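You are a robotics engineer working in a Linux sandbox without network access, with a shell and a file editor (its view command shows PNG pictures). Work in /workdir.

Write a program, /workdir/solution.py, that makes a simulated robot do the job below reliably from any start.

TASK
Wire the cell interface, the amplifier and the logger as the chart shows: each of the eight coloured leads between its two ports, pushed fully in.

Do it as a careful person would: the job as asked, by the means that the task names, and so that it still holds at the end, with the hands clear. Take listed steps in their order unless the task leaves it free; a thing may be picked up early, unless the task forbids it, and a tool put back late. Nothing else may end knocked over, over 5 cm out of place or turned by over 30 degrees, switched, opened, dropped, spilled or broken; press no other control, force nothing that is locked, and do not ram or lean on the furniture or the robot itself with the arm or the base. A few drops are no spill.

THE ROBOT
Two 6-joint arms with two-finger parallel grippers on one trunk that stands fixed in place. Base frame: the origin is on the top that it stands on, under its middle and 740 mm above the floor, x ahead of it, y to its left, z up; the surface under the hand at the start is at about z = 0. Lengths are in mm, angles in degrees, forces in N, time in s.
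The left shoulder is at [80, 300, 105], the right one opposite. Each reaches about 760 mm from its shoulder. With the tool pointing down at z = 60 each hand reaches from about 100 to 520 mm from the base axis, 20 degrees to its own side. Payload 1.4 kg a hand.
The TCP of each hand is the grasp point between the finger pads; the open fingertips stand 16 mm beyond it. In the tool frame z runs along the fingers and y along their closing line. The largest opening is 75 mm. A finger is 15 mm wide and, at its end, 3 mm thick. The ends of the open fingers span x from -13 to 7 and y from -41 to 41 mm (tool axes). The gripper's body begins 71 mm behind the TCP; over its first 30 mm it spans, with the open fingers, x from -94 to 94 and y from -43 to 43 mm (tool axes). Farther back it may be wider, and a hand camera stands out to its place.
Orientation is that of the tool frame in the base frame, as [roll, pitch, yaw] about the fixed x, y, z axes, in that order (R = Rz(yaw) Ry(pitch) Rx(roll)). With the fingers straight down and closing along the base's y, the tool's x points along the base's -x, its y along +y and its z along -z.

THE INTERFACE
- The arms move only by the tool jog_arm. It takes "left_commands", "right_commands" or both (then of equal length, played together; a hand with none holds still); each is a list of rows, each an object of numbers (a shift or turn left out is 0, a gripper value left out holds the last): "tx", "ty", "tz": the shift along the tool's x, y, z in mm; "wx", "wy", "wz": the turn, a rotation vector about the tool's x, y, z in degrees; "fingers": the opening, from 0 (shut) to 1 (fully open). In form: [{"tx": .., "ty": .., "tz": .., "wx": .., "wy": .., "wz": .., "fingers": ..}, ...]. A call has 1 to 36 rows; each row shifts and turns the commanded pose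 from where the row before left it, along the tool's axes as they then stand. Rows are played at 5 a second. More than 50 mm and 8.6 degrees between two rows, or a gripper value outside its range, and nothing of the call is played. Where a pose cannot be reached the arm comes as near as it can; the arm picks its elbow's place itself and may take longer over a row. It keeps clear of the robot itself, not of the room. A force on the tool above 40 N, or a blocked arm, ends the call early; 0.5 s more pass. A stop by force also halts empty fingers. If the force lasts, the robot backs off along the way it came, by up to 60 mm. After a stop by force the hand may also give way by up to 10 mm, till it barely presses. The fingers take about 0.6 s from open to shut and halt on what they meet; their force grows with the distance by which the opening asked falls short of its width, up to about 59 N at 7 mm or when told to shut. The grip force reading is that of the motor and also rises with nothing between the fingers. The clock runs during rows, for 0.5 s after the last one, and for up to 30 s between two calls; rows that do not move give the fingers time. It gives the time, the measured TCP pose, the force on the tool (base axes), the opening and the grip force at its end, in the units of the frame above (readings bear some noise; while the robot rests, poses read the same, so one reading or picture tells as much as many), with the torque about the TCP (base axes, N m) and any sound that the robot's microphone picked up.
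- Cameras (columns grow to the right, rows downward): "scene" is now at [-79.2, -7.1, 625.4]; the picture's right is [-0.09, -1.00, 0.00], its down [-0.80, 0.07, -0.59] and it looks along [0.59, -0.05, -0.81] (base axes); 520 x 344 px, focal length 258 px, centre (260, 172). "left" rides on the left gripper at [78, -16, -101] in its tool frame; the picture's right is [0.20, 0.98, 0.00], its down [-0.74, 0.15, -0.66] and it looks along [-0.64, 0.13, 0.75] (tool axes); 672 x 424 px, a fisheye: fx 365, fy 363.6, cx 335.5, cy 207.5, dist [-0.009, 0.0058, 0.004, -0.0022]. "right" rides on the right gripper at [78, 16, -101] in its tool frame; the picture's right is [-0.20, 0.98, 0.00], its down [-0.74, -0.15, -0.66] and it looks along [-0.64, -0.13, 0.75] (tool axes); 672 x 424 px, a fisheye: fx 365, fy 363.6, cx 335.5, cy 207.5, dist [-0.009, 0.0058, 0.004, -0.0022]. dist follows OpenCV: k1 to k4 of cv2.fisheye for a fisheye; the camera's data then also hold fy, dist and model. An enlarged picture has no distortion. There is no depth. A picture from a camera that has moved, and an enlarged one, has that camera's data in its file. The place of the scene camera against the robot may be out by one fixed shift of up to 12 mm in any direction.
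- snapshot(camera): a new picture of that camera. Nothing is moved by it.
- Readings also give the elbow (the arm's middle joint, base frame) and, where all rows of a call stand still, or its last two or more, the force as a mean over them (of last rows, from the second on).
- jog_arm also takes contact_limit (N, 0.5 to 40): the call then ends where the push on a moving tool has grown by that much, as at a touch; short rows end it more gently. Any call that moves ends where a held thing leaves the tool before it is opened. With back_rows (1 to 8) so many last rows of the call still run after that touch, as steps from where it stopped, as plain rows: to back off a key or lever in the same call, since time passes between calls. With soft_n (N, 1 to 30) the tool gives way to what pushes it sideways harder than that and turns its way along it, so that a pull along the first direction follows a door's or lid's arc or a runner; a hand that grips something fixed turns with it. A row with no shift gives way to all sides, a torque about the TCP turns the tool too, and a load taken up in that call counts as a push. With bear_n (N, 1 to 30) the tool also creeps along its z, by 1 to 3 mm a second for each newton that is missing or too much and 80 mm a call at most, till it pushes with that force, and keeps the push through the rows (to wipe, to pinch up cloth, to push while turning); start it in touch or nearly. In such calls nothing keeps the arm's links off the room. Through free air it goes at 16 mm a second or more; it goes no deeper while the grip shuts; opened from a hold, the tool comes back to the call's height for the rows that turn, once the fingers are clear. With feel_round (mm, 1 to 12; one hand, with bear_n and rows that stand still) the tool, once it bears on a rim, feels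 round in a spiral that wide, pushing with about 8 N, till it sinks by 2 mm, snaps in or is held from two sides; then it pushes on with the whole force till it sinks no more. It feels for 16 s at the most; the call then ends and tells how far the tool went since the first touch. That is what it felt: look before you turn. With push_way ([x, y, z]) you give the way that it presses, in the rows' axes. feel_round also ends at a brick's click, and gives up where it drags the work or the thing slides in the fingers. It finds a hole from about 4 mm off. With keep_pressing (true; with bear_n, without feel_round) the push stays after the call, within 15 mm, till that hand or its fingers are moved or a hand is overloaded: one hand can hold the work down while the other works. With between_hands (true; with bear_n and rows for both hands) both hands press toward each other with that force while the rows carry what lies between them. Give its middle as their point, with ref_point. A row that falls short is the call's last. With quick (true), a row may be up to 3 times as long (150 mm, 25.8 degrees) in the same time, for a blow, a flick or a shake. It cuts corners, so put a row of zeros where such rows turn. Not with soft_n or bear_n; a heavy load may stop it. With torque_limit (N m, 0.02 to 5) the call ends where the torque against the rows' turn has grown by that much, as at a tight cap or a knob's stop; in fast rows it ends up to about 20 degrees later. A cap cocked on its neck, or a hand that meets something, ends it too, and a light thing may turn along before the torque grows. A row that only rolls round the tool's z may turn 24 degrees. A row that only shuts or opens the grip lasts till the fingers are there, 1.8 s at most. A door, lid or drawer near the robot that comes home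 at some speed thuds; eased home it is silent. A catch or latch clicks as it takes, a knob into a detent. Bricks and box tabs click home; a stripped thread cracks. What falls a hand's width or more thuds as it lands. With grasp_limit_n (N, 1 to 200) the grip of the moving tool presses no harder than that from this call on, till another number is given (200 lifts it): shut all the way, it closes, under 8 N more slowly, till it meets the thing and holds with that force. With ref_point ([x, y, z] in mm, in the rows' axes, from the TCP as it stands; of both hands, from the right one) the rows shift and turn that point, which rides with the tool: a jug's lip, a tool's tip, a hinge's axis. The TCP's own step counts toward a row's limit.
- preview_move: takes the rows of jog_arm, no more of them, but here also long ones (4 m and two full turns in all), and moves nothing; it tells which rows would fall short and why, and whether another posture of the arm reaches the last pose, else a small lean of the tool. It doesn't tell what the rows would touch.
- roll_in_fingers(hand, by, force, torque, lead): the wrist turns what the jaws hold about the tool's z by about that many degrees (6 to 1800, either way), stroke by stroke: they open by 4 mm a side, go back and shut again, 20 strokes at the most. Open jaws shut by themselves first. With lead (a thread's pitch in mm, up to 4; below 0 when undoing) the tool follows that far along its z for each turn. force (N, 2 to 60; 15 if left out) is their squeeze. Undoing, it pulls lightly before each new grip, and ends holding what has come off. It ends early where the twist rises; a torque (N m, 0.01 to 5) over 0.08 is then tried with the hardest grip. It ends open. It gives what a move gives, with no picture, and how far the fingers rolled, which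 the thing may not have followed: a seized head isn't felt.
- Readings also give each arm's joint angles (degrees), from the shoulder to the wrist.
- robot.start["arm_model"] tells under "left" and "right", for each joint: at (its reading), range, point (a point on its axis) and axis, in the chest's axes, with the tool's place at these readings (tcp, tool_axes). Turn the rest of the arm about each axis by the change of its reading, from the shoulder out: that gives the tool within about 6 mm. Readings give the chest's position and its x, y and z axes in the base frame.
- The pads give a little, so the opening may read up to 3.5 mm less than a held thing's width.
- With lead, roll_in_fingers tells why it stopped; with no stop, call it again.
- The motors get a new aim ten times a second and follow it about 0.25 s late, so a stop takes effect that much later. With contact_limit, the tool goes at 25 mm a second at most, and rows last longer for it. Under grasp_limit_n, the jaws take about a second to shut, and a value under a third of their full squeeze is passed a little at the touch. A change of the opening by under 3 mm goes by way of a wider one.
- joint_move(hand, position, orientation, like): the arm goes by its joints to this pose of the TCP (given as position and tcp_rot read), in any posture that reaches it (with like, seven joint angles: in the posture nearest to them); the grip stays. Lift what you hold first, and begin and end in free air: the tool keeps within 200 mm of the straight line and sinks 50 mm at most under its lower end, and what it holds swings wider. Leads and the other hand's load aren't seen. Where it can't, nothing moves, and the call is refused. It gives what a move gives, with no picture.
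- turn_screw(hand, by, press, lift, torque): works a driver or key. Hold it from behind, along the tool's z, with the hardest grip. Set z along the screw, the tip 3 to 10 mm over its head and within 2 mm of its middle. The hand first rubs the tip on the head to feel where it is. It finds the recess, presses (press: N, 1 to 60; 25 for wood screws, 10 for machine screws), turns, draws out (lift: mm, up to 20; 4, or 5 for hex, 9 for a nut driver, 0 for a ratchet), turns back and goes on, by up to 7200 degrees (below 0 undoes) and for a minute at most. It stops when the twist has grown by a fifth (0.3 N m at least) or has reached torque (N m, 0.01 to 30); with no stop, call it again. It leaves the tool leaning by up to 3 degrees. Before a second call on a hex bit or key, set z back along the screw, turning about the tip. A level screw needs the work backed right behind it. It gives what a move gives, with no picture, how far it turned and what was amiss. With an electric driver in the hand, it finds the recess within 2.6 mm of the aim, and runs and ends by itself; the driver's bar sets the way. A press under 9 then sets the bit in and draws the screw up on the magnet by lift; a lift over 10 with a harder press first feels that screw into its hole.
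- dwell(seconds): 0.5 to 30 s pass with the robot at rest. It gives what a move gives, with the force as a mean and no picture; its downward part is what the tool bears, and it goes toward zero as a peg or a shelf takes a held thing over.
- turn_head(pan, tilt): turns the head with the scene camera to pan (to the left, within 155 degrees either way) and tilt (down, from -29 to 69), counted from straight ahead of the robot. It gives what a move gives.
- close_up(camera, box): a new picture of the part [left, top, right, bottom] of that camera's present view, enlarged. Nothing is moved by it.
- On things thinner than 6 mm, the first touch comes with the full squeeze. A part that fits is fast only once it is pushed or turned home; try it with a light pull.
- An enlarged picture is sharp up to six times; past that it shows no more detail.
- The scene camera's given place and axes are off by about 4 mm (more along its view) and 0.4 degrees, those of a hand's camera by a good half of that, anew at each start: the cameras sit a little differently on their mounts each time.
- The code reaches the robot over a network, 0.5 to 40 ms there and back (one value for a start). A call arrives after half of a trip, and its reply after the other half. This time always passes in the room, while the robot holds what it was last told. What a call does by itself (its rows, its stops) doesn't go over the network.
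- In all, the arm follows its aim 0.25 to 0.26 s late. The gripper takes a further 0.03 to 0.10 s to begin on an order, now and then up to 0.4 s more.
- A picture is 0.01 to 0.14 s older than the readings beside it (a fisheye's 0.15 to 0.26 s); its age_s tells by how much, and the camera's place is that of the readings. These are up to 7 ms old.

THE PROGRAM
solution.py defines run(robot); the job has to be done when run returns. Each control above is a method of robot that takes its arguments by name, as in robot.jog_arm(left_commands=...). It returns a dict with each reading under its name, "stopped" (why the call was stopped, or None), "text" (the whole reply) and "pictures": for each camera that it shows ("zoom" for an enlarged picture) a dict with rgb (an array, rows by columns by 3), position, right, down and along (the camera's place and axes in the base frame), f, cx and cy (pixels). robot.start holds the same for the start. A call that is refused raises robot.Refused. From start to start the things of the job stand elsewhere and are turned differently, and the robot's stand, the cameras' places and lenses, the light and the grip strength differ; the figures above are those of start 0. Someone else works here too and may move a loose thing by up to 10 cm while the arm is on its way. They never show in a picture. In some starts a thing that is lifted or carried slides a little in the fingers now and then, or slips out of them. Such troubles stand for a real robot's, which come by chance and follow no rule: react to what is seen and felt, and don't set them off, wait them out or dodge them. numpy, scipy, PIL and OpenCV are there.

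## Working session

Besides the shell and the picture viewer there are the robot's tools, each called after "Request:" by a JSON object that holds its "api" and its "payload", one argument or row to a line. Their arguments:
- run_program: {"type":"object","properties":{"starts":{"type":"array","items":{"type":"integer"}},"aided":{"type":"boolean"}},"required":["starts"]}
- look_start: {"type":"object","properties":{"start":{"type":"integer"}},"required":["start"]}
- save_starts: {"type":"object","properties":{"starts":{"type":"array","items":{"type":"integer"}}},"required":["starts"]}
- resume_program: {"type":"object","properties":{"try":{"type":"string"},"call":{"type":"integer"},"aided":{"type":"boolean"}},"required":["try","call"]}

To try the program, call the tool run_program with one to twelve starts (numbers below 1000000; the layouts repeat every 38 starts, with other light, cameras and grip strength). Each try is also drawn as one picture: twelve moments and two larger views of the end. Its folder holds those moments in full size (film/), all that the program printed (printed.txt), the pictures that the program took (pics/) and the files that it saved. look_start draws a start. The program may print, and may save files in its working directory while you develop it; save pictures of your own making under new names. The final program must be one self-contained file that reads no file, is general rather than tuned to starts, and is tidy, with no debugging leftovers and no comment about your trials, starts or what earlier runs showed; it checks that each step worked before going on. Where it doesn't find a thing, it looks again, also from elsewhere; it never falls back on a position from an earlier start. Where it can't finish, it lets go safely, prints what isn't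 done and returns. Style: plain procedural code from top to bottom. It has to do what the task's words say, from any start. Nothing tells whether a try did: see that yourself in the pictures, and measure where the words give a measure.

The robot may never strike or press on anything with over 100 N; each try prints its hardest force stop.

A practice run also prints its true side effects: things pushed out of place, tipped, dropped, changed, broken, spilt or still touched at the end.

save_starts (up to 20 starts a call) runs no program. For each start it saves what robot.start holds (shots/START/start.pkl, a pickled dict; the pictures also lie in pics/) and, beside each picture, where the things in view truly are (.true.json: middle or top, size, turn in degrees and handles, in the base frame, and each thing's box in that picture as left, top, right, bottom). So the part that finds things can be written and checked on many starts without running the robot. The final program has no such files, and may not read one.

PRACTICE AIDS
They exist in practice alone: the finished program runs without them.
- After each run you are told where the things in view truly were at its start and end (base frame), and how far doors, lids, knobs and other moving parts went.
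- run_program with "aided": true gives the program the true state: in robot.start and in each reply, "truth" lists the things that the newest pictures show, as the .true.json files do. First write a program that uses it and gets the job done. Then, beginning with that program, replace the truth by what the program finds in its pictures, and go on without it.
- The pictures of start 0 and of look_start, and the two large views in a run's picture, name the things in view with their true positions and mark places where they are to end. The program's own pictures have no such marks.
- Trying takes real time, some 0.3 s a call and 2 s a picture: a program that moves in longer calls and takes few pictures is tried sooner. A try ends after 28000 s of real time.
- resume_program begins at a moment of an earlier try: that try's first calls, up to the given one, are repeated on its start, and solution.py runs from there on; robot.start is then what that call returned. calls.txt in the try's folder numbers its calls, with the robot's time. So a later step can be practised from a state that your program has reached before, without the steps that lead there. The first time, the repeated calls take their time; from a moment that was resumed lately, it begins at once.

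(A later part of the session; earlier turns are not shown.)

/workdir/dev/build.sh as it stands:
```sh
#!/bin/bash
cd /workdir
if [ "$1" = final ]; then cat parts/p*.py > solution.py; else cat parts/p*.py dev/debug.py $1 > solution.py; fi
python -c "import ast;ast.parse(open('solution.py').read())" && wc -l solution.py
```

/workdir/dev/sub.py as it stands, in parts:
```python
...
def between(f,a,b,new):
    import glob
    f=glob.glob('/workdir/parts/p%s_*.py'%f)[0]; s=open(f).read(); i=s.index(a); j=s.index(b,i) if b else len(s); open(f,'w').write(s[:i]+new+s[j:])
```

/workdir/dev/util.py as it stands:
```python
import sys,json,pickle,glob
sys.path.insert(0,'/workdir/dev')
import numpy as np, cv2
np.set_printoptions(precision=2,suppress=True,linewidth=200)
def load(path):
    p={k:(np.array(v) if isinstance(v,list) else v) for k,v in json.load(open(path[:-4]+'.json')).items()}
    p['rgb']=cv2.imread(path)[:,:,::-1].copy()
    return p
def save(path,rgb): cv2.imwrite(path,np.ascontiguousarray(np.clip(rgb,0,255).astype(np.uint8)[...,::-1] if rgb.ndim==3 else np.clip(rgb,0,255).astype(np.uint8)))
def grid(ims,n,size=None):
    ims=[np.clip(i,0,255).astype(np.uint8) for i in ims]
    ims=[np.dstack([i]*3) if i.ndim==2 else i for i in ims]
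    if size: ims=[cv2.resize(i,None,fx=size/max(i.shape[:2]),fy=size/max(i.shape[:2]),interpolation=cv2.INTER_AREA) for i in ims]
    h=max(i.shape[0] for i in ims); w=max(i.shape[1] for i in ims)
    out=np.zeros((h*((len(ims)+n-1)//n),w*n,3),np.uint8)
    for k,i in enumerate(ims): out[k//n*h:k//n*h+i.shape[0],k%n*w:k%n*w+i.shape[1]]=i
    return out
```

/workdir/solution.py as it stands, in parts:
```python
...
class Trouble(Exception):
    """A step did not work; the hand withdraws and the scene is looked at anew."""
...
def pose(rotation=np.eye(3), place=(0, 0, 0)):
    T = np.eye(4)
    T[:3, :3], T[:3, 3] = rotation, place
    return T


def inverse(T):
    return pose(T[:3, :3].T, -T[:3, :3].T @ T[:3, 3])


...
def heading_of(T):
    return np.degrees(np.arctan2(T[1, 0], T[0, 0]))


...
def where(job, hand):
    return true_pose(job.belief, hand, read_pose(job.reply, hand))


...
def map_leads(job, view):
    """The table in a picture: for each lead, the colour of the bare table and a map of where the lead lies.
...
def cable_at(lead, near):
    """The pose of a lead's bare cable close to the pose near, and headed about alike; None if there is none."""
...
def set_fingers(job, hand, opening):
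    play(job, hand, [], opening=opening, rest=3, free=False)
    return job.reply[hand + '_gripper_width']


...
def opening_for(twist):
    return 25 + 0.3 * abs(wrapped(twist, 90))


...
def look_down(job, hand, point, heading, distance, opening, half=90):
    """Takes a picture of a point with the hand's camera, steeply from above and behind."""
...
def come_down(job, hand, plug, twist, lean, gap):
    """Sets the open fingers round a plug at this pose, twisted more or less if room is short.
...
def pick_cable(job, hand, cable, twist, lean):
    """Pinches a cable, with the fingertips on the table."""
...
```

```bash
cd /workdir && cat parts/p1_geometry.py parts/p4_motion.py
```

```text
from collections import Counter
from contextlib import suppress
from itertools import product
from types import SimpleNamespace

import cv2
import numpy as np
from scipy.ndimage import percentile_filter
from scipy.spatial.transform import Rotation

# Lengths are in mm, angles in degrees, poses are 4x4 matrices.

# The chart: the two ports of each lead, as (box, place counted from the left).
INTERFACE, AMPLIFIER, LOGGER = 0, 1, 2
CHART = {
    'red': [(INTERFACE, 0), (AMPLIFIER, 1)],      # FX - 2
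    'orange': [(INTERFACE, 1), (AMPLIFIER, 0)],   # FY - 1
    'yellow': [(INTERFACE, 2), (AMPLIFIER, 3)],   # FZ - 4
    'green': [(INTERFACE, 3), (AMPLIFIER, 2)],    # MX - 3
    'blue': [(INTERFACE, 4), (AMPLIFIER, 5)],     # MY - 6
    'purple': [(INTERFACE, 5), (AMPLIFIER, 4)],   # MZ - 5
    'white': [(AMPLIFIER, 6), (LOGGER, 0)],       # OUT - IN
    'black': [(AMPLIFIER, 7), (LOGGER, 1)],       # SYNC - TRIG
}

HUES = {'red': 33, 'orange': 56, 'yellow': 78, 'green': 162, 'blue': 249, 'purple': 306}

# A box's frame sits in its first port, with x into the box and z up.
PORTS, BOX_HEIGHT, BOX_DEPTH = (6, 8, 2), (84, 94, 84), 125
PITCH, PORT_Z, DISC, PANEL_RIM = 32.0, 41.0, 12.07, 25.0

# A plug's frame sits in the middle of its square body, with x toward the pin.
HALF, TIP, COLLAR, TAIL = 7.0, 29.7, 16.0, -21.0
FULL_DEPTH = TIP - COLLAR
HOME_DEPTH = 11.3                # a pin that is deeper than this has passed the port's catch
BEND = np.array([-50.0, 0, 0])   # the stiff cable runs straight to about here
SPAN = 277.0                     # a lead's length between the bends at its two ends

# The arms. Joint angles are counted alike for both, from the base to the wrist.
SIDE = {'left': 1, 'right': -1}
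UPPER_ARM, FOREARM, FOREARM_BEND, WRIST = 264.0, 252.24, 13.76, 74.0
WRIST_TO_TCP = np.array([44.2, 0.0, 166.7])
JOINT_LOW = np.array([-140, -84, 12, -84, -82, -114.0])
JOINT_HIGH = np.array([140, 110, 168, 84, 82, 114.0])
STIFFNESS = np.array([225, 225, 300, 15, 13, 13]) * 1000.0   # of the soft joints, in N mm a radian
RAISED, PARKED = np.array([[0, -38, 100, 13, 0, 0.0], [0, -36, 92, -34, 0, 0]])
FINGER = [(7, 16, 3), (-5, 16, 3), (7, -12, 7), (-31, -12, 7), (7, -56, 25), (-52, -34, 16)]   # x, z, thickness
FULL_OPENING = 75.0
LEAN = 42   # with this lean the fingers clear a panel and the camera clears the table


class Trouble(Exception):
    """A step did not work; the hand withdraws and the scene is looked at anew."""


# ---------------------------------------------------------------- geometry

def turn(x=0.0, y=0.0, z=0.0):
    """Rotation matrix of a rotation vector."""
    return cv2.Rodrigues(np.radians([x, y, z]))[0]


def pose(rotation=np.eye(3), place=(0, 0, 0)):
    T = np.eye(4)
    T[:3, :3], T[:3, 3] = rotation, place
    return T


def inverse(T):
    return pose(T[:3, :3].T, -T[:3, :3].T @ T[:3, 3])


def apply(T, points):
    return np.asarray(points) @ T[:3, :3].T + T[:3, 3]


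def from_vector(v):
    return pose(turn(*v[3:]), v[:3])


def to_vector(T):
    return np.r_[T[:3, 3], Rotation.from_matrix(T[:3, :3]).as_rotvec(degrees=True)]


def shifted(T, shift):
    return pose(T[:3, :3], T[:3, 3] + shift)


def wrapped(angle, half=180):
    return (angle + half) % (2 * half) - half


def level_pose(place, heading):
    return pose(turn(z=heading), place)


def heading_of(T):
    return np.degrees(np.arctan2(T[1, 0], T[0, 0]))


def tool_pose(place, heading, lean):
    """Fingers down, their tips leaning forward along the heading, the camera behind."""
    return pose(turn(z=heading) @ turn(y=180 - lean), place)


def links(hand, q):
    """Shoulder, elbow, end of the forearm, wrist point, and the pose of the tool."""
    angles = np.radians([q[1], q[1] + q[2] - FOREARM_BEND, q[1] + q[2] + q[3]])
    lengths = np.array([UPPER_ARM, FOREARM, WRIST])
    out = np.cumsum(np.r_[20, lengths * np.sin(angles)])
    up = np.cumsum(np.r_[105, lengths * np.cos(angles)])
    swing = turn(z=q[0])
    points = np.c_[out, 0 * out, up] @ swing.T + [60, 300 * SIDE[hand], 0]
    R = swing @ turn(y=q[1] + q[2] + q[3]) @ turn(x=q[4]) @ turn(z=q[5])
    return points, pose(R, points[3] + R @ WRIST_TO_TCP)


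def forward(hand, q):
    return links(hand, q)[1]


def jacobian(hand, q, point):
    """How a point of the tool moves with each joint, in mm a radian."""
    points, T = links(hand, q)
    across = turn(z=q[0])[:, 1]
    axes = np.array([[0, 0, 1], across, across, across, T[:3, :3] @ turn(z=-q[5])[:, 0], T[:3, 2]])
    return np.cross(axes, apply(T, point) - np.array([[60, 300 * SIDE[hand], 0], *points, points[3]])).T


def joints_for(hand, T):
    """Joint angles for a tool pose; the elbow is straight where the pose is too far off."""
    w = T[:3, 3] - T[:3, :3] @ WRIST_TO_TCP - [60, 300 * SIDE[hand], 105]
    swing = np.degrees(np.arctan2(w[1], w[0]))
    M = turn(z=-swing) @ T[:3, :3]
    pitch = np.arctan2(M[0, 2], M[2, 2]) % (2 * np.pi)
    out, up = np.hypot(w[0], w[1]) - 20 - WRIST * np.sin(pitch), w[2] - WRIST * np.cos(pitch)
    bend = np.arccos(np.clip((out ** 2 + up ** 2 - UPPER_ARM ** 2 - FOREARM ** 2)
                             / (2 * UPPER_ARM * FOREARM), -1, 1))
    shoulder = np.degrees(np.arctan2(out, up)
                          - np.arctan2(FOREARM * np.sin(bend), UPPER_ARM + FOREARM * np.cos(bend)))
    elbow = np.degrees(bend) + FOREARM_BEND
    return np.array([swing, shoulder, elbow, np.degrees(pitch) - shoulder - elbow,
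                     np.degrees(np.arcsin(np.clip(-M[1, 2], -1, 1))),
                     np.degrees(np.arctan2(M[1, 0], M[1, 1]))])


def outward_of(hand, point):
    """The heading from the base of an arm to a point."""
    return np.degrees(np.arctan2(point[1] - 300 * SIDE[hand], point[0] - 60))


def read_pose(reply, hand):
    return pose(Rotation.from_euler('xyz', reply[hand + '_tcp_rot'], degrees=True).as_matrix(),
                reply[hand + '_position'])


def grid_of(*axes):
    return np.stack(np.meshgrid(*axes, indexing='ij'), -1).astype(float)


def points_of(*axes):
    return grid_of(*axes).reshape(-1, len(axes))


def steps(reach, step):
    return np.arange(-round(reach / step), round(reach / step) + 1) * step


def box_span(box):
    """The lowest and the highest corner of a box, in its frame."""
    return np.array([[0, -PANEL_RIM - PITCH * (PORTS[box] - 1), -PORT_Z],
                     [BOX_DEPTH, PANEL_RIM, BOX_HEIGHT[box] - PORT_Z]])


# ---------------------------------------------------------------- moving

def hand_balls(hand, opening, grip):
    """Balls (x, y, z, radius) that fill the hand and the plug that it holds, in the tool's frame.

    The first is the camera's housing.
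    """
    finger = [(5, 14, 2), (-4, 14, 2), (4, 2, 3), (-15, 2, 3), (3, -12, 4), (-12, -12, 4), (-27, -12, 4), (-1, -34, 8),
              (-22, -34, 8), (-44, -34, 8), (-5, -56, 12), (-30, -56, 12), (-56, -56, 12), (-82, -62, 12)]
    balls = [(85, -17 * SIDE[hand], -110, 28), (78, -16 * SIDE[hand], -101, 18), (45, -8 * SIDE[hand], -112, 10),
             (15, 0, -118, 10), (-44, 0, -125, 38), (-44, 0, -165, 42)]
    balls += [(x, side * (opening / 2 + r), z, r) for x, z, r in finger for side in (1, -1)]
    balls += points_of(np.linspace(-88, 1, 5), np.linspace(-37, 37, 4), [-77, -95], [7]).tolist()
    if grip is not None:
        balls += [(*apply(grip, [x, 0, 0]), r) for x, r in ((-15, 6), (-4, 9), (6, 9), (19, 3), (TIP - 2, 2))]
    return np.array(balls)


def obstacles(job):
    """All that an arm must keep off, as blocks: inverse poses, middles and half sizes.

    The last four are the parked left and right arm, and their bases.
    """
    blocks = [(port_pose(job.belief, (box, 0)), box_span(box)) for box in range(3)]
    blocks += [(port_pose(job.belief, port), [[-48, -8, -12], [0, 8, 8]]) for port in job.seated]
    behind = port_pose(job.belief, (AMPLIFIER, 0))[0, 3] + BOX_DEPTH
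    spans = [[[behind, -2000, 0], [2000, 2000, 2000]], [[-2000, -2000, 0], [2000, job.wall + 10, 2000]],
             [[-40, -40, 0], [40, 40, 2000]], [[-140, -90, 540], [40, 90, 2000]]]
    spans += [[[10, 300 * side - 105, 0], [105, 300 * side + 105, 45]] for side in SIDE.values()]
    spans += [[[-130, 300 * side - 90, 420], [200, 300 * side + 90, 800]] for side in SIDE.values()]
    spans += [[[5, 300 * side - 54, 0], [122, 300 * side + 54, 149]] for side in SIDE.values()]
    blocks += [(np.eye(4), span) for span in spans]
    spans = np.array([span for _, span in blocks], float)
    return np.array([inverse(T) for T, _ in blocks]), spans.mean(1), (spans[:, 1] - spans[:, 0]) / 2


def room(blocks, hand, q, balls):
    """The least distance of the arm from the blocks or of its hand from the upper arm, and the hand's least height.

    The robot keeps the camera's housing off itself.
    """
    points, T = links(hand, q)
    upper, held = np.linspace(points[0], points[1], 5), apply(T, balls[:, :3])
    centres = np.r_[upper[1:], held, np.linspace(points[1], points[2], 6)[1:], points[3:]]
    radii = np.r_[40, 40, 40, 50, balls[:, 3], np.full(6, 48)]
    local = np.einsum('bij,nj->bni', blocks[0][:, :3, :3], centres) + blocks[0][:, None, :3, 3]
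    beyond = abs(local - blocks[1][:, None]) - blocks[2][:, None]
    distances = np.linalg.norm(np.maximum(beyond, 0), axis=2) + np.minimum(beyond.max(2), 0) - radii
    distances[-2:, :5] = distances[-4 if hand == 'left' else -3] = np.inf
    own = np.linalg.norm(held[1:, None] - upper, axis=2) - balls[1:, 3:] - 55
    return min(distances.min(), own.min()), (centres[:, 2] - radii).min()


def workable(hand, q, spare=0):
    """Whether the joints are in range, the elbow is bent and the wrist is well off the axis of the base."""
    out = (links(hand, q)[0][3] - links(hand, q)[0][0]) @ turn(z=q[0])[:, 0] + 20
    return q[2] > 24 and out > 45 and np.all((q > JOINT_LOW + spare) & (q < JOINT_HIGH - spare))


def reach_joints(job, hand, T):
    """The joint angles for a true pose; None if the arm cannot work there."""
    q = joints_for(hand, T)
    return q if q[2] > 24 and workable(hand, q - joint_errors(job.belief, hand, q)) else None


def fits(job, blocks, hand, poses, balls, margin=3.0):
    for T in poses:
        q = reach_joints(job, hand, T)
        if q is None or room(blocks, hand, q, balls)[0] < margin:
            return False
    return True


def row_count(A, B, pace):
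    step = to_vector(inverse(A) @ B)
    return max(np.linalg.norm(step[:3]) / pace, np.linalg.norm(step[3:]) / 7.5)


def trailing(job, hand):
    return np.linalg.norm(read_pose(job.reply, hand)[:3, 3] - job.aim[hand][:3, 3])


def settle(job, hand, aim):
    """Commands a pose close by, exactly and whatever was commanded before."""
    angles = Rotation.from_matrix(aim[:3, :3]).as_euler('xyz', degrees=True)
    try:
        job.reply = job.robot.joint_move(hand=hand, position=aim[:3, 3].tolist(), orientation=angles.tolist(),
                                         like=list(job.reply[hand + '_joint angles']))
    except job.robot.Refused as refusal:
        job.aim[hand] = read_pose(job.reply, hand)
        raise Trouble(f'the {hand} arm cannot get there: {refusal}')
    job.aim[hand] = read_pose(job.reply, hand) if job.reply['stopped'] else aim
    if job.reply['stopped'] or trailing(job, hand) > 10:
        raise Trouble(f'the {hand} arm is held back')


def play(job, hand, aims, pace=45, opening=None, rest=1, free=True, **options):
    """Commands the poses one after the other, along straight lines of at most pace mm a row.

    free: nothing holds the tool, so that it has to arrive.
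    """
    poses = [job.aim[hand]]
    for aim in aims:
        last = poses[-1]
        count, step = int(row_count(last, aim, pace)) + 1, to_vector(inverse(last) @ aim)
        poses += [last @ from_vector(step * k / count) for k in range(1, count + 1)]
    poses += poses[-1:] * rest
    rows = [dict(zip(('tx', 'ty', 'tz', 'wx', 'wy', 'wz'), to_vector(inverse(A) @ B).tolist()))
            for A, B in zip(poses, poses[1:])]
    if opening is not None:
        rows[0]['fingers'] = opening / FULL_OPENING
    for first in range(0, len(rows), 36):
        job.reply = job.robot.jog_arm(**{hand + '_commands': rows[first:first + 36]}, **options)
        job.snapped |= 'snap' in str(job.reply.get('heard'))
        job.aim[hand] = read_pose(job.reply, hand) if job.reply['stopped'] else poses[:first + 37][-1]
        if job.reply['stopped'] and options:
            return
        if job.reply['stopped']:
            raise Trouble(f"the {hand} arm was stopped: {job.reply['stopped']}")
        if 'out of reach' in job.reply['text'] and trailing(job, hand) > 25:
            settle(job, hand, read_pose(job.reply, hand))
            raise Trouble(f'the {hand} arm fell short')
        if free and trailing(job, hand) > 6:
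            settle(job, hand, job.aim[hand])


def move(job, hand, goals, pace=10, **options):
    """A short move along straight lines through true poses."""
    play(job, hand, [reading_for(job.belief, hand, T) for T in goals], pace, **options)
    return where(job, hand)


def move_exactly(job, hand, T):
    settle(job, hand, reading_for(job.belief, hand, T))
    job.reply = job.robot.dwell(seconds=0.7)   # the pictures lag behind the readings


def set_fingers(job, hand, opening):
    play(job, hand, [], opening=opening, rest=3, free=False)
    return job.reply[hand + '_gripper_width']


def sweep(hand, stops, pace):
    """Joint angles from stop to stop, one set a row."""
    path = []
    for a, b in zip(stops, stops[1:]):
        probes = [forward(hand, q) for q in np.linspace(a, b, 6)]
        count = int(5.2 * max(row_count(A, B, pace) for A, B in zip(probes, probes[1:]))) + 1
        path += list(np.linspace(a, b, count + 1)[1:])
    return path


def detours(job, hand, start, goal):
    """Lists of stops between two postures, the plainest first."""
    yield []
    for lift in (30, 70, 120):
        raised = [reach_joints(job, hand, shifted(forward(hand, q), [-0.5 * lift, 0, lift])) for q in (start, goal)]
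        raised = [q for q in raised if q is not None]
        yield from [[q] for q in raised] + [raised]
    chance = np.random.default_rng(0)
    for spread in np.linspace(0.1, 1, 200):
        yield [start + (goal - start) * share + spread * (chance.uniform(0, 0.5) * (PARKED - start)
                                                          + chance.normal(0, 20, 6)) for share in (0.2, 0.8)]


def route(job, hand, start, goal, balls, pace, allowed=None):
    """Joint angles, one set a row, that lead clear of all things; None if there is no such way."""
    blocks = obstacles(job)
    least = np.min([(12, 60)] + [np.array(room(blocks, hand, q, balls)) - 1.5 for q in (start, goal)], axis=0)
    for stops in detours(job, hand, start, goal):
        if all(workable(hand, q, 4) for q in stops):
            path = sweep(hand, [start, *stops, goal], pace)
            if all(np.all(room(blocks, hand, q, balls) >= least) and (allowed is None or allowed(forward(hand, q)))
                   for q in path):
                return path
    return None


def travel(job, hand, goals, opening=None, anchor=None):
    """Takes the tool through true poses, clear of all things; a held plug stays within its lead of the anchor."""
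    grip, poses = job.grip[hand], [where(job, hand), *goals]
    balls = hand_balls(hand, max(job.reply[hand + '_gripper_width'], opening or 0), grip)
    stops = [joints_for(hand, T) for T in poses]

    def stretch(T):
        return 0 if anchor is None else np.linalg.norm(apply(T @ grip, BEND) - anchor)

    most, path = max(SPAN, *map(stretch, poses)) + 10, []
    for start, goal in zip(stops, stops[1:]):
        part = route(job, hand, start, goal, balls, 42 if grip is None else 26, lambda T: stretch(T) <= most)
        if part is None:
            raise Trouble(f'the {hand} arm finds no free way')
        path += part
    play(job, hand, [reading_for(job.belief, hand, forward(hand, q)) for q in path], 48, opening)


def park(job, hand):
    travel(job, hand, [forward(hand, PARKED)])
```

```bash
cd /workdir && ls runs | grep 043 && cat tmp/exp_draw.py && ls runs/043_*/ | head -80 && cat dev/clog.sh
```

```text
043_start30
043_start31
043_start35
043_start56
043_start60
043_start64
_MAX[0] = 9
for _name in ('plugging_steps', 'moving_steps'):
    @_wrap(_name)
    def _(g, job, case):
        return () if case.anchor is not None and job.moves[case.colour] == 0 and job.failures[case.colour] < 2 else g(job, case)
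runs/043_start30/:
calls.txt
d0001.pkl
d0001_s00_measure_mount.jpg
d0002.pkl
d0002_s00_measure_mount.jpg
d0003_s01_top.jpg
d0004.pkl
d0004_s01_calibrate.jpg
d0005.pkl
d0005_s01_calibrate.jpg
d0006.pkl
d0006_s01_calibrate.jpg
d0007.pkl
d0007_s01_calibrate.jpg
d0008.pkl
d0008_s01_calibrate.jpg
d0009.pkl
d0009_s01_calibrate.jpg
d0010_s02_top.jpg
d0011.pkl
d0011_s02_pick_plug.jpg
d0012_s03_top.jpg
d0013.pkl
d0013_s03_pick_plug.jpg
d0014.pkl
d0014_s03_sight_both.jpg
d0015.pkl
d0015_s03_sight_both.jpg
d0016.pkl
d0016_s03_sight_both.jpg
d0017.pkl
d0017_s03_inspect.jpg
d0018_s04_top.jpg
d0019.pkl
d0019_s04_pick_cable.jpg
d0020_s05_top.jpg
d0021.pkl
d0021_s05_pick_plug.jpg
d0022.pkl
d0022_s05_sight_both.jpg
d0023.pkl
d0023_s05_sight_both.jpg
d0024.pkl
d0024_s05_sight_both.jpg
d0025.pkl
d0025_s05_inspect.jpg
d0026_s06_top.jpg
d0027.pkl
d0027_s06_pick_plug.jpg
d0028.pkl
d0028_s06_sight_both.jpg
d0029.pkl
d0029_s06_sight_both.jpg
d0030.pkl
d0030_s06_sight_both.jpg
d0031.pkl
d0031_s06_sight_both.jpg
d0032.pkl
d0032_s06_inspect.jpg
d0033_s07_top.jpg
d0034.pkl
d0034_s07_pick_cable.jpg
d0035_s08_top.jpg
d0036.pkl
d0036_s08_pick_cable.jpg
d0037_s09_top.jpg
d0038.pkl
d0038_s09_pick_plug.jpg
d0039.pkl
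d0039_s09_sight_both.jpg
d0040.pkl
d0040_s09_sight_both.jpg
d0041.pkl
d0041_s09_sight_both.jpg
d0042.pkl
d0042_s09_inspect.jpg
d0043_s10_top.jpg
d0044.pkl
d0044_s10_pick_plug.jpg
#!/bin/bash
for r in "$@"; do echo "## $r"; grep -E -- '-> s|>>>|STOP|HEARD|TEXT|seated \(|BOX|end;' runs/$r/log.txt | sed -e 's/score.*//' -e 's/ boxes.*//' -e 's/    -> / /' -e 's/\.0 / /g' | cut -c1-150 | awk '/seated \(/{printf " =>%s", $NF; next}{printf "\n%s", $0}'; echo; done
```

```bash
cd /workdir && dev/clog.sh 043_start30 043_start31 043_start35 043_start56 043_start60 043_start64 | cut -c1-170; cat dev/debug.py
```

```text
## 043_start30

[42 t51] s2 blue [ 382. -508.] -78 right grasp 0 4 cost 2562 MOVE to [ 230. -150.] 90 land 230 -507 -90 cpu 3.4
[69 t104] s3 red [276. 378.] 93 left grasp 0 42 cost 2569 port (0, 0) land 223 -73 -69 cpu 1.0 =>13.55
[107 t158] s4 red [222. -20.] -61 left grasp 0 42 cost 758 DRAW to [163.3  26.3] -61  cpu 1.6
[114 t174] STOP stopped in row 4 (left hand): the force on the tool changed by as much as was asked; the commanded pose now li
[117 t178] STOP stopped in row 5 (left hand): the force on the tool changed by as much as was asked; the commanded pose now li
[131 t188] s5 red [180. -14.] -84 left grasp 0 42 cost 59 port (1, 1)  cpu 0.7 =>13.31
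[167 t236] s6 orange [ 255. -430.] -96 right grasp 0 42 cost 2742 port (0, 1) land 242 -106 -65 cpu 1.8 =>13.31
[208 t293] s7 orange [222. -79.] -73 left grasp 0 42 cost 746 DRAW to [186.1 -13.1] -73  cpu 2.0
[210 t303] >>> orange lead: the cable is not where it was
[221 t310] s8 orange [221. -77.] -70 right grasp 180 42 cost 933 DRAW to [180.9 -13.1] -70  cpu 1.8
[223 t320] >>> orange lead: the cable is not where it was
[234 t326] s9 orange [ 231. -102.] -63 left grasp 0 42 cost 341 port (1, 0)  cpu 0.8 =>13.54
[271 t370] s10 blue [ 238. -505.] -84 right grasp 0 42 cost 2853 port (1, 5) land 237 -456 -65 cpu 1.6 =>13.30
[316 t431] >>> stopped: enough
[316 t431] >>> not done, or not seen to be fully in: yellow, green, blue, purple, white, black
[316 t431] end; real 468 s, cpu 66 s
## 043_start31

[42 t51] s2 red [338. 168.] -102 left grasp 12 42 cost 2146 port (1, 1) land 249 340 73 cpu 4.3 =>13.59
[80 t109] s3 red [257. 276.] 95 right grasp 0 42 cost 800 DRAW to [252.6 201. ] 95  cpu 1.3
[88 t126] >>> red lead: the fingers shut on 1.1 mm
[101 t136] s4 red [255. 251.] 78 left grasp 0 22 cost 1006 DRAW to [276.1 179.4] 78  cpu 1.3
[109 t153] >>> red lead: the fingers shut on 1.8 mm
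[122 t163] s5 red [260. 354.] 72 left grasp 0 42 cost 368 port (0, 0)  cpu 1.1 =>13.53
[159 t206] s6 orange [312. -75.] 96 right grasp 0 42 cost 2327 port (1, 0) land 285 -143 -65 cpu 4.1 =>13.65
[202 t267] s7 orange [ 277. -117.] -70 left grasp 0 42 cost 751 DRAW to [274.1 -41.9] -70  cpu 1.8
[210 t285] >>> orange lead: the fingers shut on 0.7 mm
[223 t294] s8 orange [ 287. -101.] -90 right grasp 180 42 cost 931 DRAW to [266.4 -28.6] -90  cpu 2.2
[231 t312] >>> orange lead: the fingers shut on 1.8 mm
[244 t320] s9 orange [ 300. -144.] -72 left grasp 0 42 cost 320 port (0, 1)  cpu 1.1 =>13.00
[285 t372] s10 blue [ 370. -256.] -90 right grasp 0 4 cost 2391 MOVE to [ 270. -357.] -90 land 270 0 90 cpu 2.2
[312 t421] >>> stopped: enough
[312 t421] >>> not done, or not seen to be fully in: yellow, green, blue, purple, white, black
[312 t421] end; real 417 s, cpu 61 s
## 043_start35

[42 t51] s2 red [320.  90.] -96 left grasp 0 42 cost 2328 port (0, 0) land 193 90 -81 cpu 4.8 =>13.72
[81 t113] s3 red [188. 122.] -80 left grasp 0 42 cost 752 DRAW to [199.3 196.5] -80  cpu 1.6
[88 t129] STOP stopped in row 4 (left hand): the force on the tool changed by as much as was asked; the commanded pose now li
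[104 t143] s4 red [198. 160.] -63 left grasp -24 42 cost 108 port (1, 1)  cpu 0.7 =>13.16
[140 t186] s5 blue [ 367. -386.] -87 right grasp 0 22 cost 2462 MOVE to [190. -50.] 90 land 190 -407 -90 cpu 2.2
[167 t236] s6 orange [ 294. -358.] -87 right grasp 0 42 cost 2601 port (1, 0) land 271 -143 -69 cpu 2.3 =>12.81
[205 t291] s7 orange [ 271. -103.] -77 left grasp 0 42 cost 749 DRAW to [264.7 -28.1] -77  cpu 2.2
[213 t309] >>> orange lead: the fingers shut on 1.6 mm
[226 t318] s8 orange [246. -71.] -53 left grasp 0 42 cost 935 DRAW to [238.2   3.9] -53  cpu 2.1
[233 t333] STOP stopped in row 4 (left hand): the force on the tool changed by as much as was asked; the commanded pose now li
[249 t347] s9 orange [278. -57.] -60 left grasp 0 42 cost 233 port (0, 1)  cpu 1.4 =>13.37
[287 t396] s10 purple [248. 106.] -90 left grasp 0 42 cost 2791 port (0, 5) land 279 -79 -65 cpu 2.5 =>13.37
[326 t456] >>> stopped: enough
[326 t456] >>> not done, or not seen to be fully in: yellow, green, blue, purple, white, black
[326 t456] end; real 481 s, cpu 64 s
## 043_start56

[40 t49] s2 blue [ 348. -582.] -90 right grasp 12 42 cost 2294 port (1, 5) land 208 -2 81 cpu 4.6 =>13.18
[84 t115] s3 blue [219. -26.] 66 right grasp 0 42 cost 782 DRAW to [260.7 -88.2] 66  cpu 1.3
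[86 t125] >>> blue lead: the cable is not where it was
[97 t131] s4 blue [215. -42.] 88 left grasp 180 42 cost 975 DRAW to [ 254.2 -105.8] 88  cpu 1.3
[104 t146] STOP stopped in row 4 (left hand): the force on the tool changed by as much as was asked; the commanded pose now li
[105 t148] >>> blue lead: the fingers shut on 1.5 mm
[118 t156] s5 blue [228.  -6.] 78 right grasp 0 42 cost 378 port (0, 4)  cpu 0.6 =>13.50
[154 t200] s6 black [ 336. -652.] -84 right grasp 0 42 cost 2399 port (1, 7) land 353 -564 -49 cpu 3.6 =>13.56
[193 t258] s7 black [ 305. -546.] -58 right grasp 0 42 cost 756 DRAW to [ 267.4 -480.8] -58  cpu 1.3
[200 t272] STOP stopped in row 4 (right hand): the force on the tool changed by as much as was asked; the commanded pose now l
[201 t275] >>> black lead: the fingers shut on 1.5 mm
[214 t283] s8 black [ 282. -533.] -47 right grasp 0 42 cost 937 DRAW to [ 290.7 -458.7] -47  cpu 1.3
[221 t298] STOP stopped in row 4 (right hand): the force on the tool changed by as much as was asked; the commanded pose now l
[222 t300] >>> black lead: the fingers shut on 1.2 mm
[235 t308] s9 black [ 322. -586.] -54 right grasp 0 42 cost 347 port (2, 1)  cpu 0.8 =>13.51
[273 t354] s10 red [412. 250.] 81 left grasp 0 4 cost 2418 MOVE to [270. 300.] 75 land 178 -45 -105 cpu 2.3
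[300 t405] >>> stopped: enough
[300 t405] >>> not done, or not seen to be fully in: red, orange, yellow, green, purple, white
[300 t405] end; real 405 s, cpu 58 s
## 043_start60

[42 t49] s2 red [341. -60.] -102 left grasp 12 42 cost 2140 port (1, 1) land 231 130 77 cpu 3.9 =>13.53
[79 t106] s3 red [247. 122.] 92 right grasp 0 42 cost 756 DRAW to [221.   51.2] 92  cpu 1.5
[87 t124] >>> red lead: the fingers shut on 1.6 mm
[100 t133] s4 red [257.  70.] 87 right grasp 0 42 cost 958 DRAW to [238.7  -3. ] 87  cpu 1.5
[108 t151] >>> red lead: the fingers shut on 1.2 mm
[121 t159] s5 red [254. 160.] 90 right grasp 0 42 cost 363 port (0, 0)  cpu 0.7 =>13.45
[158 t204] s6 blue [ 412. -550.] -78 right grasp 24 42 cost 2185 port (1, 5) land 173 -17 89 cpu 1.6 =>13.45
[198 t264] s7 blue [209. -49.] 91 right grasp 0 42 cost 749 DRAW to [ 212.9 -124. ] 91  cpu 1.6
[200 t274] >>> blue lead: the cable is not where it was
[211 t280] s8 blue [213. -69.] 115 right grasp 0 42 cost 915 DRAW to [ 208.5 -143.9] 115  cpu 1.6
[219 t299] >>> blue lead: the fingers shut on 1.8 mm
[232 t307] s9 blue [208. -28.] 99 right grasp 0 42 cost 326 port (0, 4)  cpu 0.8 =>13.66
[269 t353] s10 orange [ 272. -496.] -93 right grasp 0 42 cost 2609 port (1, 0) land 230 162 77 cpu 2.9 =>13.32
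[307 t410] >>> stopped: enough
[307 t410] >>> not done, or not seen to be fully in: orange, yellow, green, purple, white, black
[307 t410] end; real 428 s, cpu 59 s
## 043_start64

[42 t49] s2 red [356. -54.] -102 left grasp 12 42 cost 2045 port (0, 0) land 302 -128 -65 cpu 2.4 =>13.62
[80 t108] s3 red [298. -86.] -61 left grasp 0 42 cost 761 DRAW to [248.2 -29.9] -61  cpu 1.1
[82 t117] >>> red lead: the cable is not where it was
[93 t124] s4 red [291. -76.] -40 right grasp 0 42 cost 954 DRAW to [309.   -3.5] -40  cpu 1.1
[116 t156] s5 red [337. -54.] -24 right grasp 0 42 cost 255 port (1, 1)  cpu 0.6 =>13.52
[153 t201] s6 blue [ 319. -565.] -90 right grasp 0 42 cost 2389 port (1, 5) land 298 -510 -65 cpu 2.0 =>13.46
[195 t262] s7 blue [ 284. -466.] -72 right grasp 0 42 cost 767 DRAW to [ 275.1 -391.1] -72  cpu 1.3
[202 t278] STOP stopped in row 4 (right hand): the force on the tool changed by as much as was asked; the commanded pose now l
[203 t280] >>> blue lead: the fingers shut on 1.8 mm
[216 t288] s8 blue [ 269. -444.] -54 right grasp 0 42 cost 996 DRAW to [ 245.9 -372.9] -54  cpu 1.4
[223 t304] STOP stopped in row 4 (right hand): the force on the tool changed by as much as was asked; the commanded pose now l
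[224 t306] >>> blue lead: the fingers shut on 1.3 mm
[237 t314] s9 blue [ 290. -500.] -75 right grasp 0 42 cost 386 port (0, 4)  cpu 0.9 =>13.48
[275 t364] s10 orange [ 184. -536.] -105 right grasp 0 42 cost 2845 port (1, 0) land 281 -349 -69 cpu 4.7 =>13.50
[316 t426] >>> stopped: enough
[316 t426] >>> not done, or not seen to be fully in: orange, yellow, green, purple, white, black
[316 t426] end; real 447 s, cpu 58 s


# ======== development only ========
import pickle, time, traceback, os, sys
np.set_printoptions(precision=1, suppress=True, linewidth=220)
_LOG = open('log.txt', 'w'); _N = [0]; _JOB = [None]; _CALLS = [0]; _STEP=[0]; _LAST=[None]
def _log(*a):
    job = _JOB[0]
    print('[%d t%.0f]' % (_CALLS[0], job.reply['t'] if job else 0), *a, file=_LOG, flush=True)
def _save(tag, im):
    _N[0] += 1
    cv2.imwrite('d%04d_s%02d_%s.jpg' % (_N[0], _STEP[0], tag), np.ascontiguousarray(im[..., ::-1]), [1, 88])
def _dots(im, picture, P, col):
    for u in pixels(picture, P).clip(-999, 9999): cv2.circle(im, (int(round(u[0] * 4)), int(round(u[1] * 4))), 4, col, -1, shift=2)
def _wrap(name):
    def deco(f):
        g = globals()[name]
        globals()[name] = lambda *a, **k: f(g, *a, **k)
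    return deco
_print = print
def print(*a, **k):
    _print(*a, **k)
    if 'file' not in k: _log('>>>', *a)
@_wrap('fit_edges')
def _(g, picture, start, outline, *a, **k):
    r = g(picture, start, outline, *a, **k); _LAST[0] = r[2]; _OUT[0] = apply(r[0], outline[0])
    return r
_OUT = [None]; _PICS = []
def _mark(P, v): _PICS[-1].setdefault('fits', []).append((P, v))
def _plug(picture, T): return apply(T, plug_outline(eye_of(picture, T), 0.6)[0])
@_wrap('fit_plug')
def _(g, job, picture, *a):
    r = g(job, picture, *a)
    if r[0] > picture.get('score', 0): picture['score'] = r[0]; picture['plug'] = r[1]
    return r
def _flush():
    while _PICS:
        p = _PICS.pop(0); im = (p['rgb'] * min(3, 110 / np.median(p['rgb']))).clip(0, 255).astype(np.uint8)
        if 'plug' in p: p.setdefault('fits', []).append((_plug(p, p['plug']), p['score']))
        for P, share in p.get('fits', []): _dots(im, p, P[::2], (0, 255, 0))
        cv2.putText(im, '%d %s %s' % (p['call'], p['by'], ' '.join('%.2f' % s for _, s in p.get('fits', []))), (5, 660), 0, 1.1, (255, 255, 0), 2)
        _save(p['by'], im)
        pickle.dump({k: v for k, v in p.items() if k not in ('rgb', 'fits')}, open('d%04d.pkl' % _N[0], 'wb'))
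@_wrap('hand_view')
def _(g, job, hand, point, half):
    _flush(); p = g(job, hand, point, half); by = sys._getframe(2).f_code.co_name
    p['by'] = sys._getframe(3).f_code.co_name if by == 'look_down' else by; p['call'] = _CALLS[0]; _PICS.append(p)
    return p
def _keep(name, args):
    _PICS[-1].setdefault('args', []).append((name, args, {k: v for k, v in vars(_JOB[0]).items() if k in ('belief', 'mount', 'wall')} | {'seated': dict(_JOB[0].seated), 'reply': {k: v for k, v in _JOB[0].reply.items() if 'width' in k}}))
@_wrap('sight_port')
def _(g, job, picture, port, expected, reach, plugs=(), least=0.4):
    _keep('sight_port', (port, expected, reach, plugs))
    r = g(job, picture, port, expected, reach, plugs, least); _mark(apply(r[0], disc_outline(np.arange(PORTS[port[0]]) - port[1])[0]), r[2]); _LAST[0] = picture['pshare'] = r[2]
    if reach > 6: _log('  port', port, 'off', to_vector(inverse(port_pose(job.belief, port)) @ r[0]), 'share %.2f' % r[2])
    return r
@_wrap('sight_lying_plug')
def _(g, job, picture, plug):
    _keep('sight_lying_plug', (plug,))
    try: return g(job, picture, plug)
    finally: _log('  lying off', to_vector(inverse(plug.pose) @ picture['plug']), 'score %.2f' % picture['score'])
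@_wrap('sight_held_plug')
def _(g, job, picture, grip):
    _keep('sight_held_plug', (grip,))
    T = g(job, picture, grip); _HELD[0] = _LAST[0]; _mark(_OUT[0], _LAST[0])
    return T
_HELD = [0]
@_wrap('sight_both')
def _(g, job, hand, port, last, reach):
    grip = job.grip[hand]; r = g(job, hand, port, last, reach)
    _log('  tip', r[1], 'rot', to_vector(inverse(r[0]) @ where(job, hand) @ job.grip[hand])[3:], 'slip', to_vector(inverse(grip) @ job.grip[hand])[[0, 1, 2, 4]], 'sh %.2f %.2f' % (_HELD[0], _LAST[0]))
    return r
@_wrap('press')
def _(g, job, hand, seen, depth, force, pace=6):
    g(job, hand, seen, depth, force, pace); y = job.reply; r = 'snap' in str(y.get('heard'))
    v = inverse(seen) @ where(job, hand) @ job.grip[hand]
    _log('  PRESS', depth, force, 'SNAP' if r else '', 'read', apply(v, [TIP, 0, 0]), to_vector(v)[3:], 'F', np.array(y[hand + '_ft_force']) @ seen[:3, :3])
    return r
_MAX = [99]
@_wrap('do_step')
def _(g, *a):
    g(*a); _MAX[0] -= 1
    if not _MAX[0]: survey(a[0]); raise Trouble('enough')
@_wrap('inspect')
def _(g, job, hand, port):
    r = g(job, hand, port); _log('  seated', port, 'depth %.2f' % r[1], 'score %.2f' % _PICS[-1].get('score', 0))
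    return r
@_wrap('grasp')
def _(g, job, hand, plug, twist, lean, gap):
    try: g(job, hand, plug, twist, lean, gap)
    finally: _log('  shut', job.reply[hand + '_gripper_width'], 'off', to_vector(inverse(grasp_pose(plug, twist, lean, gap)) @ where(job, hand))[:3], 'z %.1f' % plug[2, 3])
@_wrap('learn')
def _(g, job, picture, *a):
    _JOB[0] = job; g(job, picture, *a)
@_wrap('measure_mount')
def _(g, job, hand):
    _JOB[0] = job; g(job, hand); _log('mount', hand, job.mount[hand][:3, 3] - job.given_mount[hand][:3, 3])
@_wrap('calibrate')
def _(g, job, hand, *a):
    g(job, hand, *a); _log('belief', hand, job.belief[ARM_AT[hand]:][:18], 'scene', job.belief[36:42], 'boxes', job.belief[42:], 'wall', job.wall)
@_wrap('table_view')
def _(g, job):
    _flush(); _STEP[0] += 1; call = _CALLS[0]; v = g(job)
    im = sample(v['rgb'], pixels(v, TABLE))[::-1, ::-1]
    _save('top', (im * min(3, 110 / np.median(im))).clip(0, 255).astype(np.uint8))
    cv2.imwrite('view%02d.jpg' % _STEP[0], v['rgb'][..., ::-1], [1, 97])
    pickle.dump(dict(view={k: x for k, x in v.items() if k != 'rgb'}, job={k: x for k, x in vars(job).items() if k not in ('robot', 'reply', 'lessons', 'failed')}, call=call, step=_STEP[0]), open('view%02d.pkl' % _STEP[0], 'wb'))
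    return v
_FOUND = []
@_wrap('find_plugs')
def _(g, *a):
    r = g(*a); _FOUND.extend(r); return r
@_wrap('choose_step')
def _(g, job, table, searched):
    _FOUND.clear(); t = time.process_time(); s = g(job, table, searched)
    _log('== step', _STEP[0], 'seated', len(job.seated), 'plugs', ' '.join('%s(%.0f,%.0f,%.0f|%.2f)' % (p.colour[:3], *p.pose[:2, 3], heading_of(p.pose), p.score) for p in _FOUND))
    if s: _log('   -> s%d' % _STEP[0], s.thing.colour, s.thing.pose[:2, 3].round(), round(heading_of(s.thing.pose)), s.hand, 'grasp', *s.grasp, 'cost %.0f' % s.cost, 'port %s' % (s.port,) if s.port else ('DRAW' if s.pick is pick_cable else 'SHIFT' if s.low else 'MOVE') + ' to %s %.0f' % (s.goal[:2, 3], heading_of(s.goal)), 'land %.0f %.0f %.0f' % (*s.landing[:2, 3], heading_of(s.landing)) if s.landing is not None else '', 'cpu %.1f' % (time.process_time() - t))
    return s
@_wrap('settle')
def _(g, job, hand, aim):
    before = trailing(job, hand); by = sys._getframe(1).f_code.co_name
    g(job, hand, aim)
    if by == 'play' or trailing(job, hand) > 1.5: _log('  settle', by, '%.1f -> %.1f' % (before, trailing(job, hand)))
class _Robot:
    def __init__(self, robot): self.r = robot
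    def __getattr__(self, name):
        f = getattr(self.r, name)
        if name in ('start', 'Refused'): return f
        def call(**k):
            _CALLS[0] += 1; r = f(**k)
            if r.get('heard') and 'snap' != str(r['heard']): _log('HEARD', r['heard'])
            if name == 'jog_arm' and ('short' in r['text'] or 'reach' in r['text']): _log('TEXT', [l for l in r['text'].split('\n') if 'short' in l or 'reach' in l])
            if name == 'jog_arm' and _FLY[0] and 0:
                cv2.imwrite('fly%04d_s%02d.jpg' % (_CALLS[0], _STEP[0]), self.r.snapshot(camera='scene')['pictures']['scene']['rgb'][..., ::-1]); _CALLS[0] += 1
            if 'feel_round' in k: _log('FEEL', str(r['stopped'])[:90])
            if name == 'jog_arm' and r['stopped'] and 'feel_round' not in k: _log('STOP', r['stopped'][:110])
            return r
        return call
@_wrap('run')
def _(g, robot):
    t = time.time()
    try: g(_Robot(robot))
    except Exception: _log(traceback.format_exc()); raise
    finally:
        _flush(); _log('end; real %.0f s, cpu %.0f s' % (time.time() - t, time.process_time()), 'boxes', _JOB[0].belief[42:])
@_wrap('place_box')
def _(g, job, box, T):
    if job.wall is not None: _log('BOX MOVED', box, to_vector(inverse(port_pose(job.belief, (box, 0))) @ T))
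    g(job, box, T)
_FLY = [False]
@_wrap('bring')
def _(g, job, hand, goal, pivot, landing=None):
    _FLY[0] = landing is not None; _log('  bring pivot', pivot)
    try: g(job, hand, goal, pivot, landing)
    finally: _FLY[0] = False
@_wrap('lay_down')
def _(g, job, hand, spot):
    _log('  lay down, width', job.reply[hand + '_gripper_width']); g(job, hand, spot)
```

```bash
cd /workdir && cat dev/data.py && ls runs/043_*/*pick_cable.jpg && cat > tmp/cab.py <<'E'
import sys,pickle,glob; sys.path.insert(0,'dev')
import numpy as np, cv2
ims=[]
for r,s in (('30','07'),('30','08'),('56','03'),('60','07'),('64','03'),('30','04')):
    f=glob.glob(f'runs/043_start{r}/d*_s{s}_pick_cable.jpg')[0]
    ims.append(cv2.resize(cv2.imread(f),(500,500)))
cv2.imwrite('tmp/a.jpg',np.vstack([np.hstack(ims[:3]),np.hstack(ims[3:])]))
E
python tmp/cab.py
```

```text
import sys,glob,pickle,os,json
sys.path.insert(0,'/workdir/dev')
from util import *
from types import SimpleNamespace
def parts():
    g={}; exec(''.join(open(f).read() for f in sorted(glob.glob('/workdir/parts/p*.py'))),g); return g
def pictures(run,by=None):
    """debug pictures of a run with their raw rgb"""
    zs={}
    for f in glob.glob(run+'/pics/*_zoom.json'):
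        j=json.load(open(f)); zs.setdefault((tuple(np.round(j['position'],1)),tuple(np.round(j['along'],3))),[]).append(f[:-5]+'.png')
    out=[]; used={}
    for f in sorted(glob.glob(run+'/d*.pkl')):
        p=pickle.load(open(f,'rb'))
        if by and p['by'] not in by: continue
        key=(tuple(np.round(p['position'],1)),tuple(np.round(p['along'],3)))
        if key not in zs: continue
        p['file']=sorted(zs[key])[0]; p['run']=run; out.append(p)
    return out
def rgb(p):
    p['rgb']=cv2.imread(p['file'])[...,::-1].copy(); return p
def bright(im,to=110): return (im*min(4,to/np.median(im))).clip(0,255).astype(np.uint8)
runs/043_start30/d0019_s04_pick_cable.jpg
runs/043_start30/d0034_s07_pick_cable.jpg
runs/043_start30/d0036_s08_pick_cable.jpg
runs/043_start31/d0018_s03_pick_cable.jpg
runs/043_start31/d0020_s04_pick_cable.jpg
runs/043_start31/d0036_s07_pick_cable.jpg
runs/043_start31/d0038_s08_pick_cable.jpg
runs/043_start35/d0018_s03_pick_cable.jpg
runs/043_start35/d0034_s07_pick_cable.jpg
runs/043_start35/d0036_s08_pick_cable.jpg
runs/043_start56/d0018_s03_pick_cable.jpg
runs/043_start56/d0020_s04_pick_cable.jpg
runs/043_start56/d0034_s07_pick_cable.jpg
runs/043_start56/d0036_s08_pick_cable.jpg
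runs/043_start60/d0017_s03_pick_cable.jpg
runs/043_start60/d0019_s04_pick_cable.jpg
runs/043_start60/d0033_s07_pick_cable.jpg
runs/043_start60/d0035_s08_pick_cable.jpg
runs/043_start64/d0017_s03_pick_cable.jpg
runs/043_start64/d0019_s04_pick_cable.jpg
runs/043_start64/d0034_s07_pick_cable.jpg
runs/043_start64/d0036_s08_pick_cable.jpg
```

View /workdir/tmp/a.jpg

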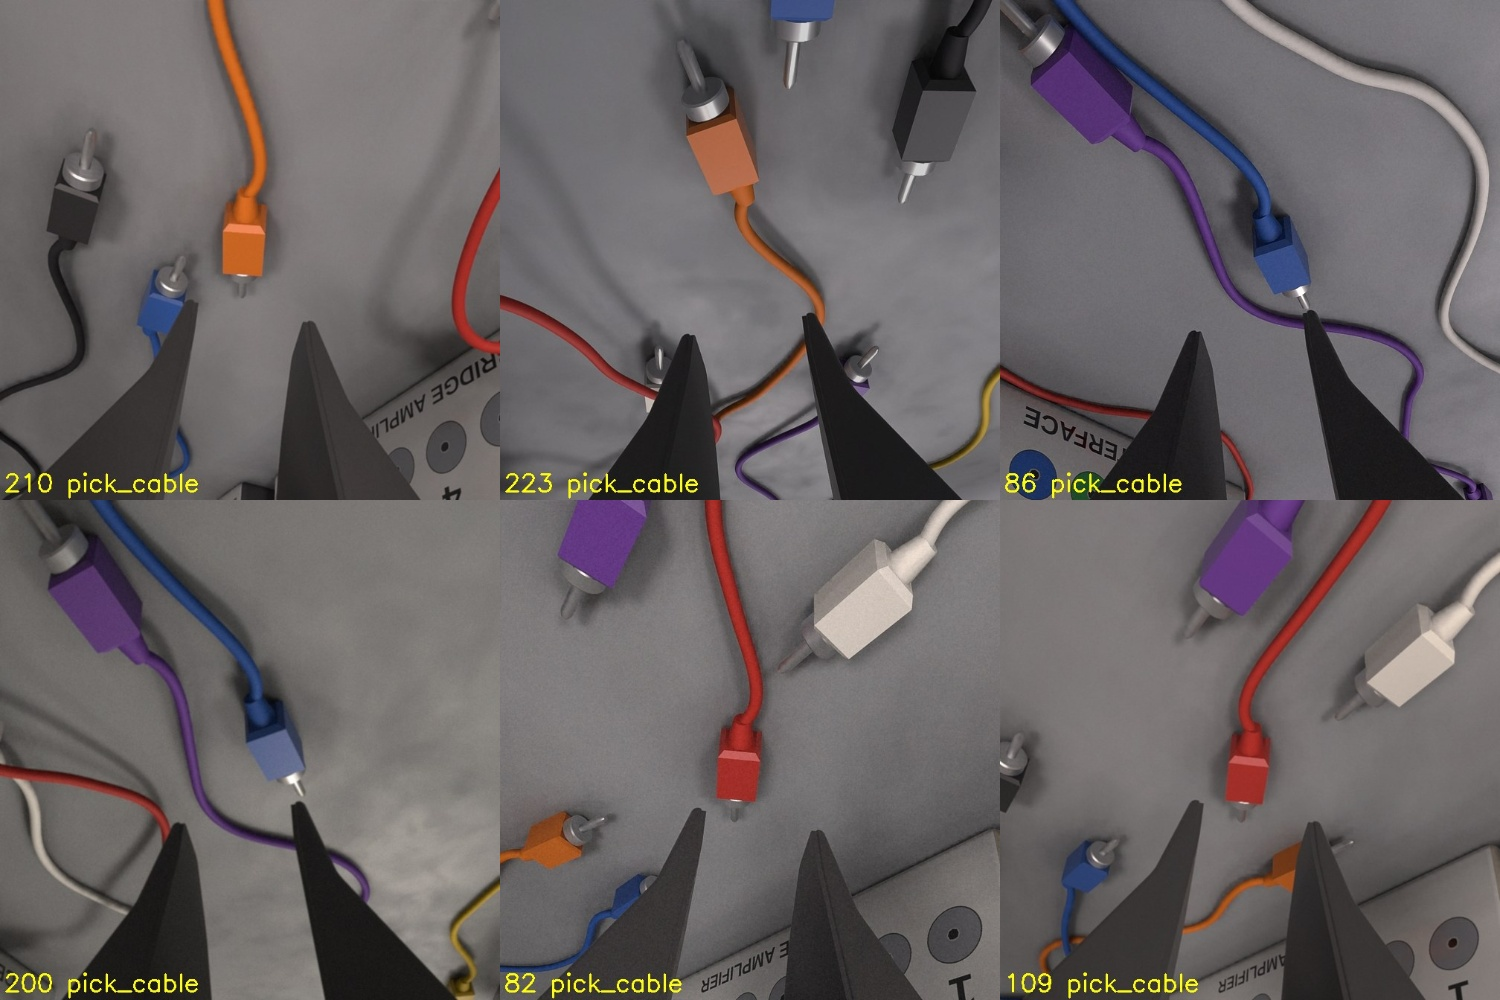

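```bash
cd /workdir && cat dev/sub.py && python - <<'E'
import sys; sys.path.insert(0,'dev')
from sub import *
between(5,"def pick_cable","def arc_over",'''def pick_cable(job, hand, cable, twist, lean):
    """Pinches a cable at this pose or a little before it, with the fingertips on the table."""
    picture = look_down(job, hand, cable.pose[:3, 3], heading_of(cable.pose) + twist, 200, opening_for(twist), 130)
    lead = map_leads(job, picture).leads[cable.colour]
    pieces = (cable_at(lead, cable.pose @ pose(place=[-back, 0, 0])) for back in range(0, 40, 6))
    seen = next((piece for piece in pieces if piece is not None), None)
    if seen is None:
        raise Trouble('the cable is not where it was')
    come_down(job, hand, seen, twist, lean, -5)
    width = set_fingers(job, hand, 0)
    if not 0.25 < width < 15:
        raise Trouble(f'the fingers shut on {width} mm')
    job.grip[hand] = inverse(where(job, hand)) @ cable.pose


''')
E
dev/build.sh tmp/exp_draw.py && sed -n '/def pick_cable/,/def arc_over/p' solution.py
```

```text
def sub(f,a,b):
    f='/workdir/parts/'+{'1':'p1_geometry','2':'p2_edges','3':'p3_belief','4':'p4_motion','5':'p5_handling','6':'p6_plan'}[str(f)]+'.py' if len(str(f))==1 else f
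    s=open(f).read(); assert s.count(a)==1,(f,s.count(a),a); open(f,'w').write(s.replace(a,b))

def between(f,a,b,new):
    import glob
    f=glob.glob('/workdir/parts/p%s_*.py'%f)[0]; s=open(f).read(); i=s.index(a); j=s.index(b,i) if b else len(s); open(f,'w').write(s[:i]+new+s[j:])
1911 solution.py
def pick_cable(job, hand, cable, twist, lean):
    """Pinches a cable at this pose or a little before it, with the fingertips on the table."""
    picture = look_down(job, hand, cable.pose[:3, 3], heading_of(cable.pose) + twist, 200, opening_for(twist), 130)
    lead = map_leads(job, picture).leads[cable.colour]
    pieces = (cable_at(lead, cable.pose @ pose(place=[-back, 0, 0])) for back in range(0, 40, 6))
    seen = next((piece for piece in pieces if piece is not None), None)
    if seen is None:
        raise Trouble('the cable is not where it was')
    come_down(job, hand, seen, twist, lean, -5)
    width = set_fingers(job, hand, 0)
    if not 0.25 < width < 15:
        raise Trouble(f'the fingers shut on {width} mm')
    job.grip[hand] = inverse(where(job, hand)) @ cable.pose


def arc_over(pivot, start, end, radius):
```

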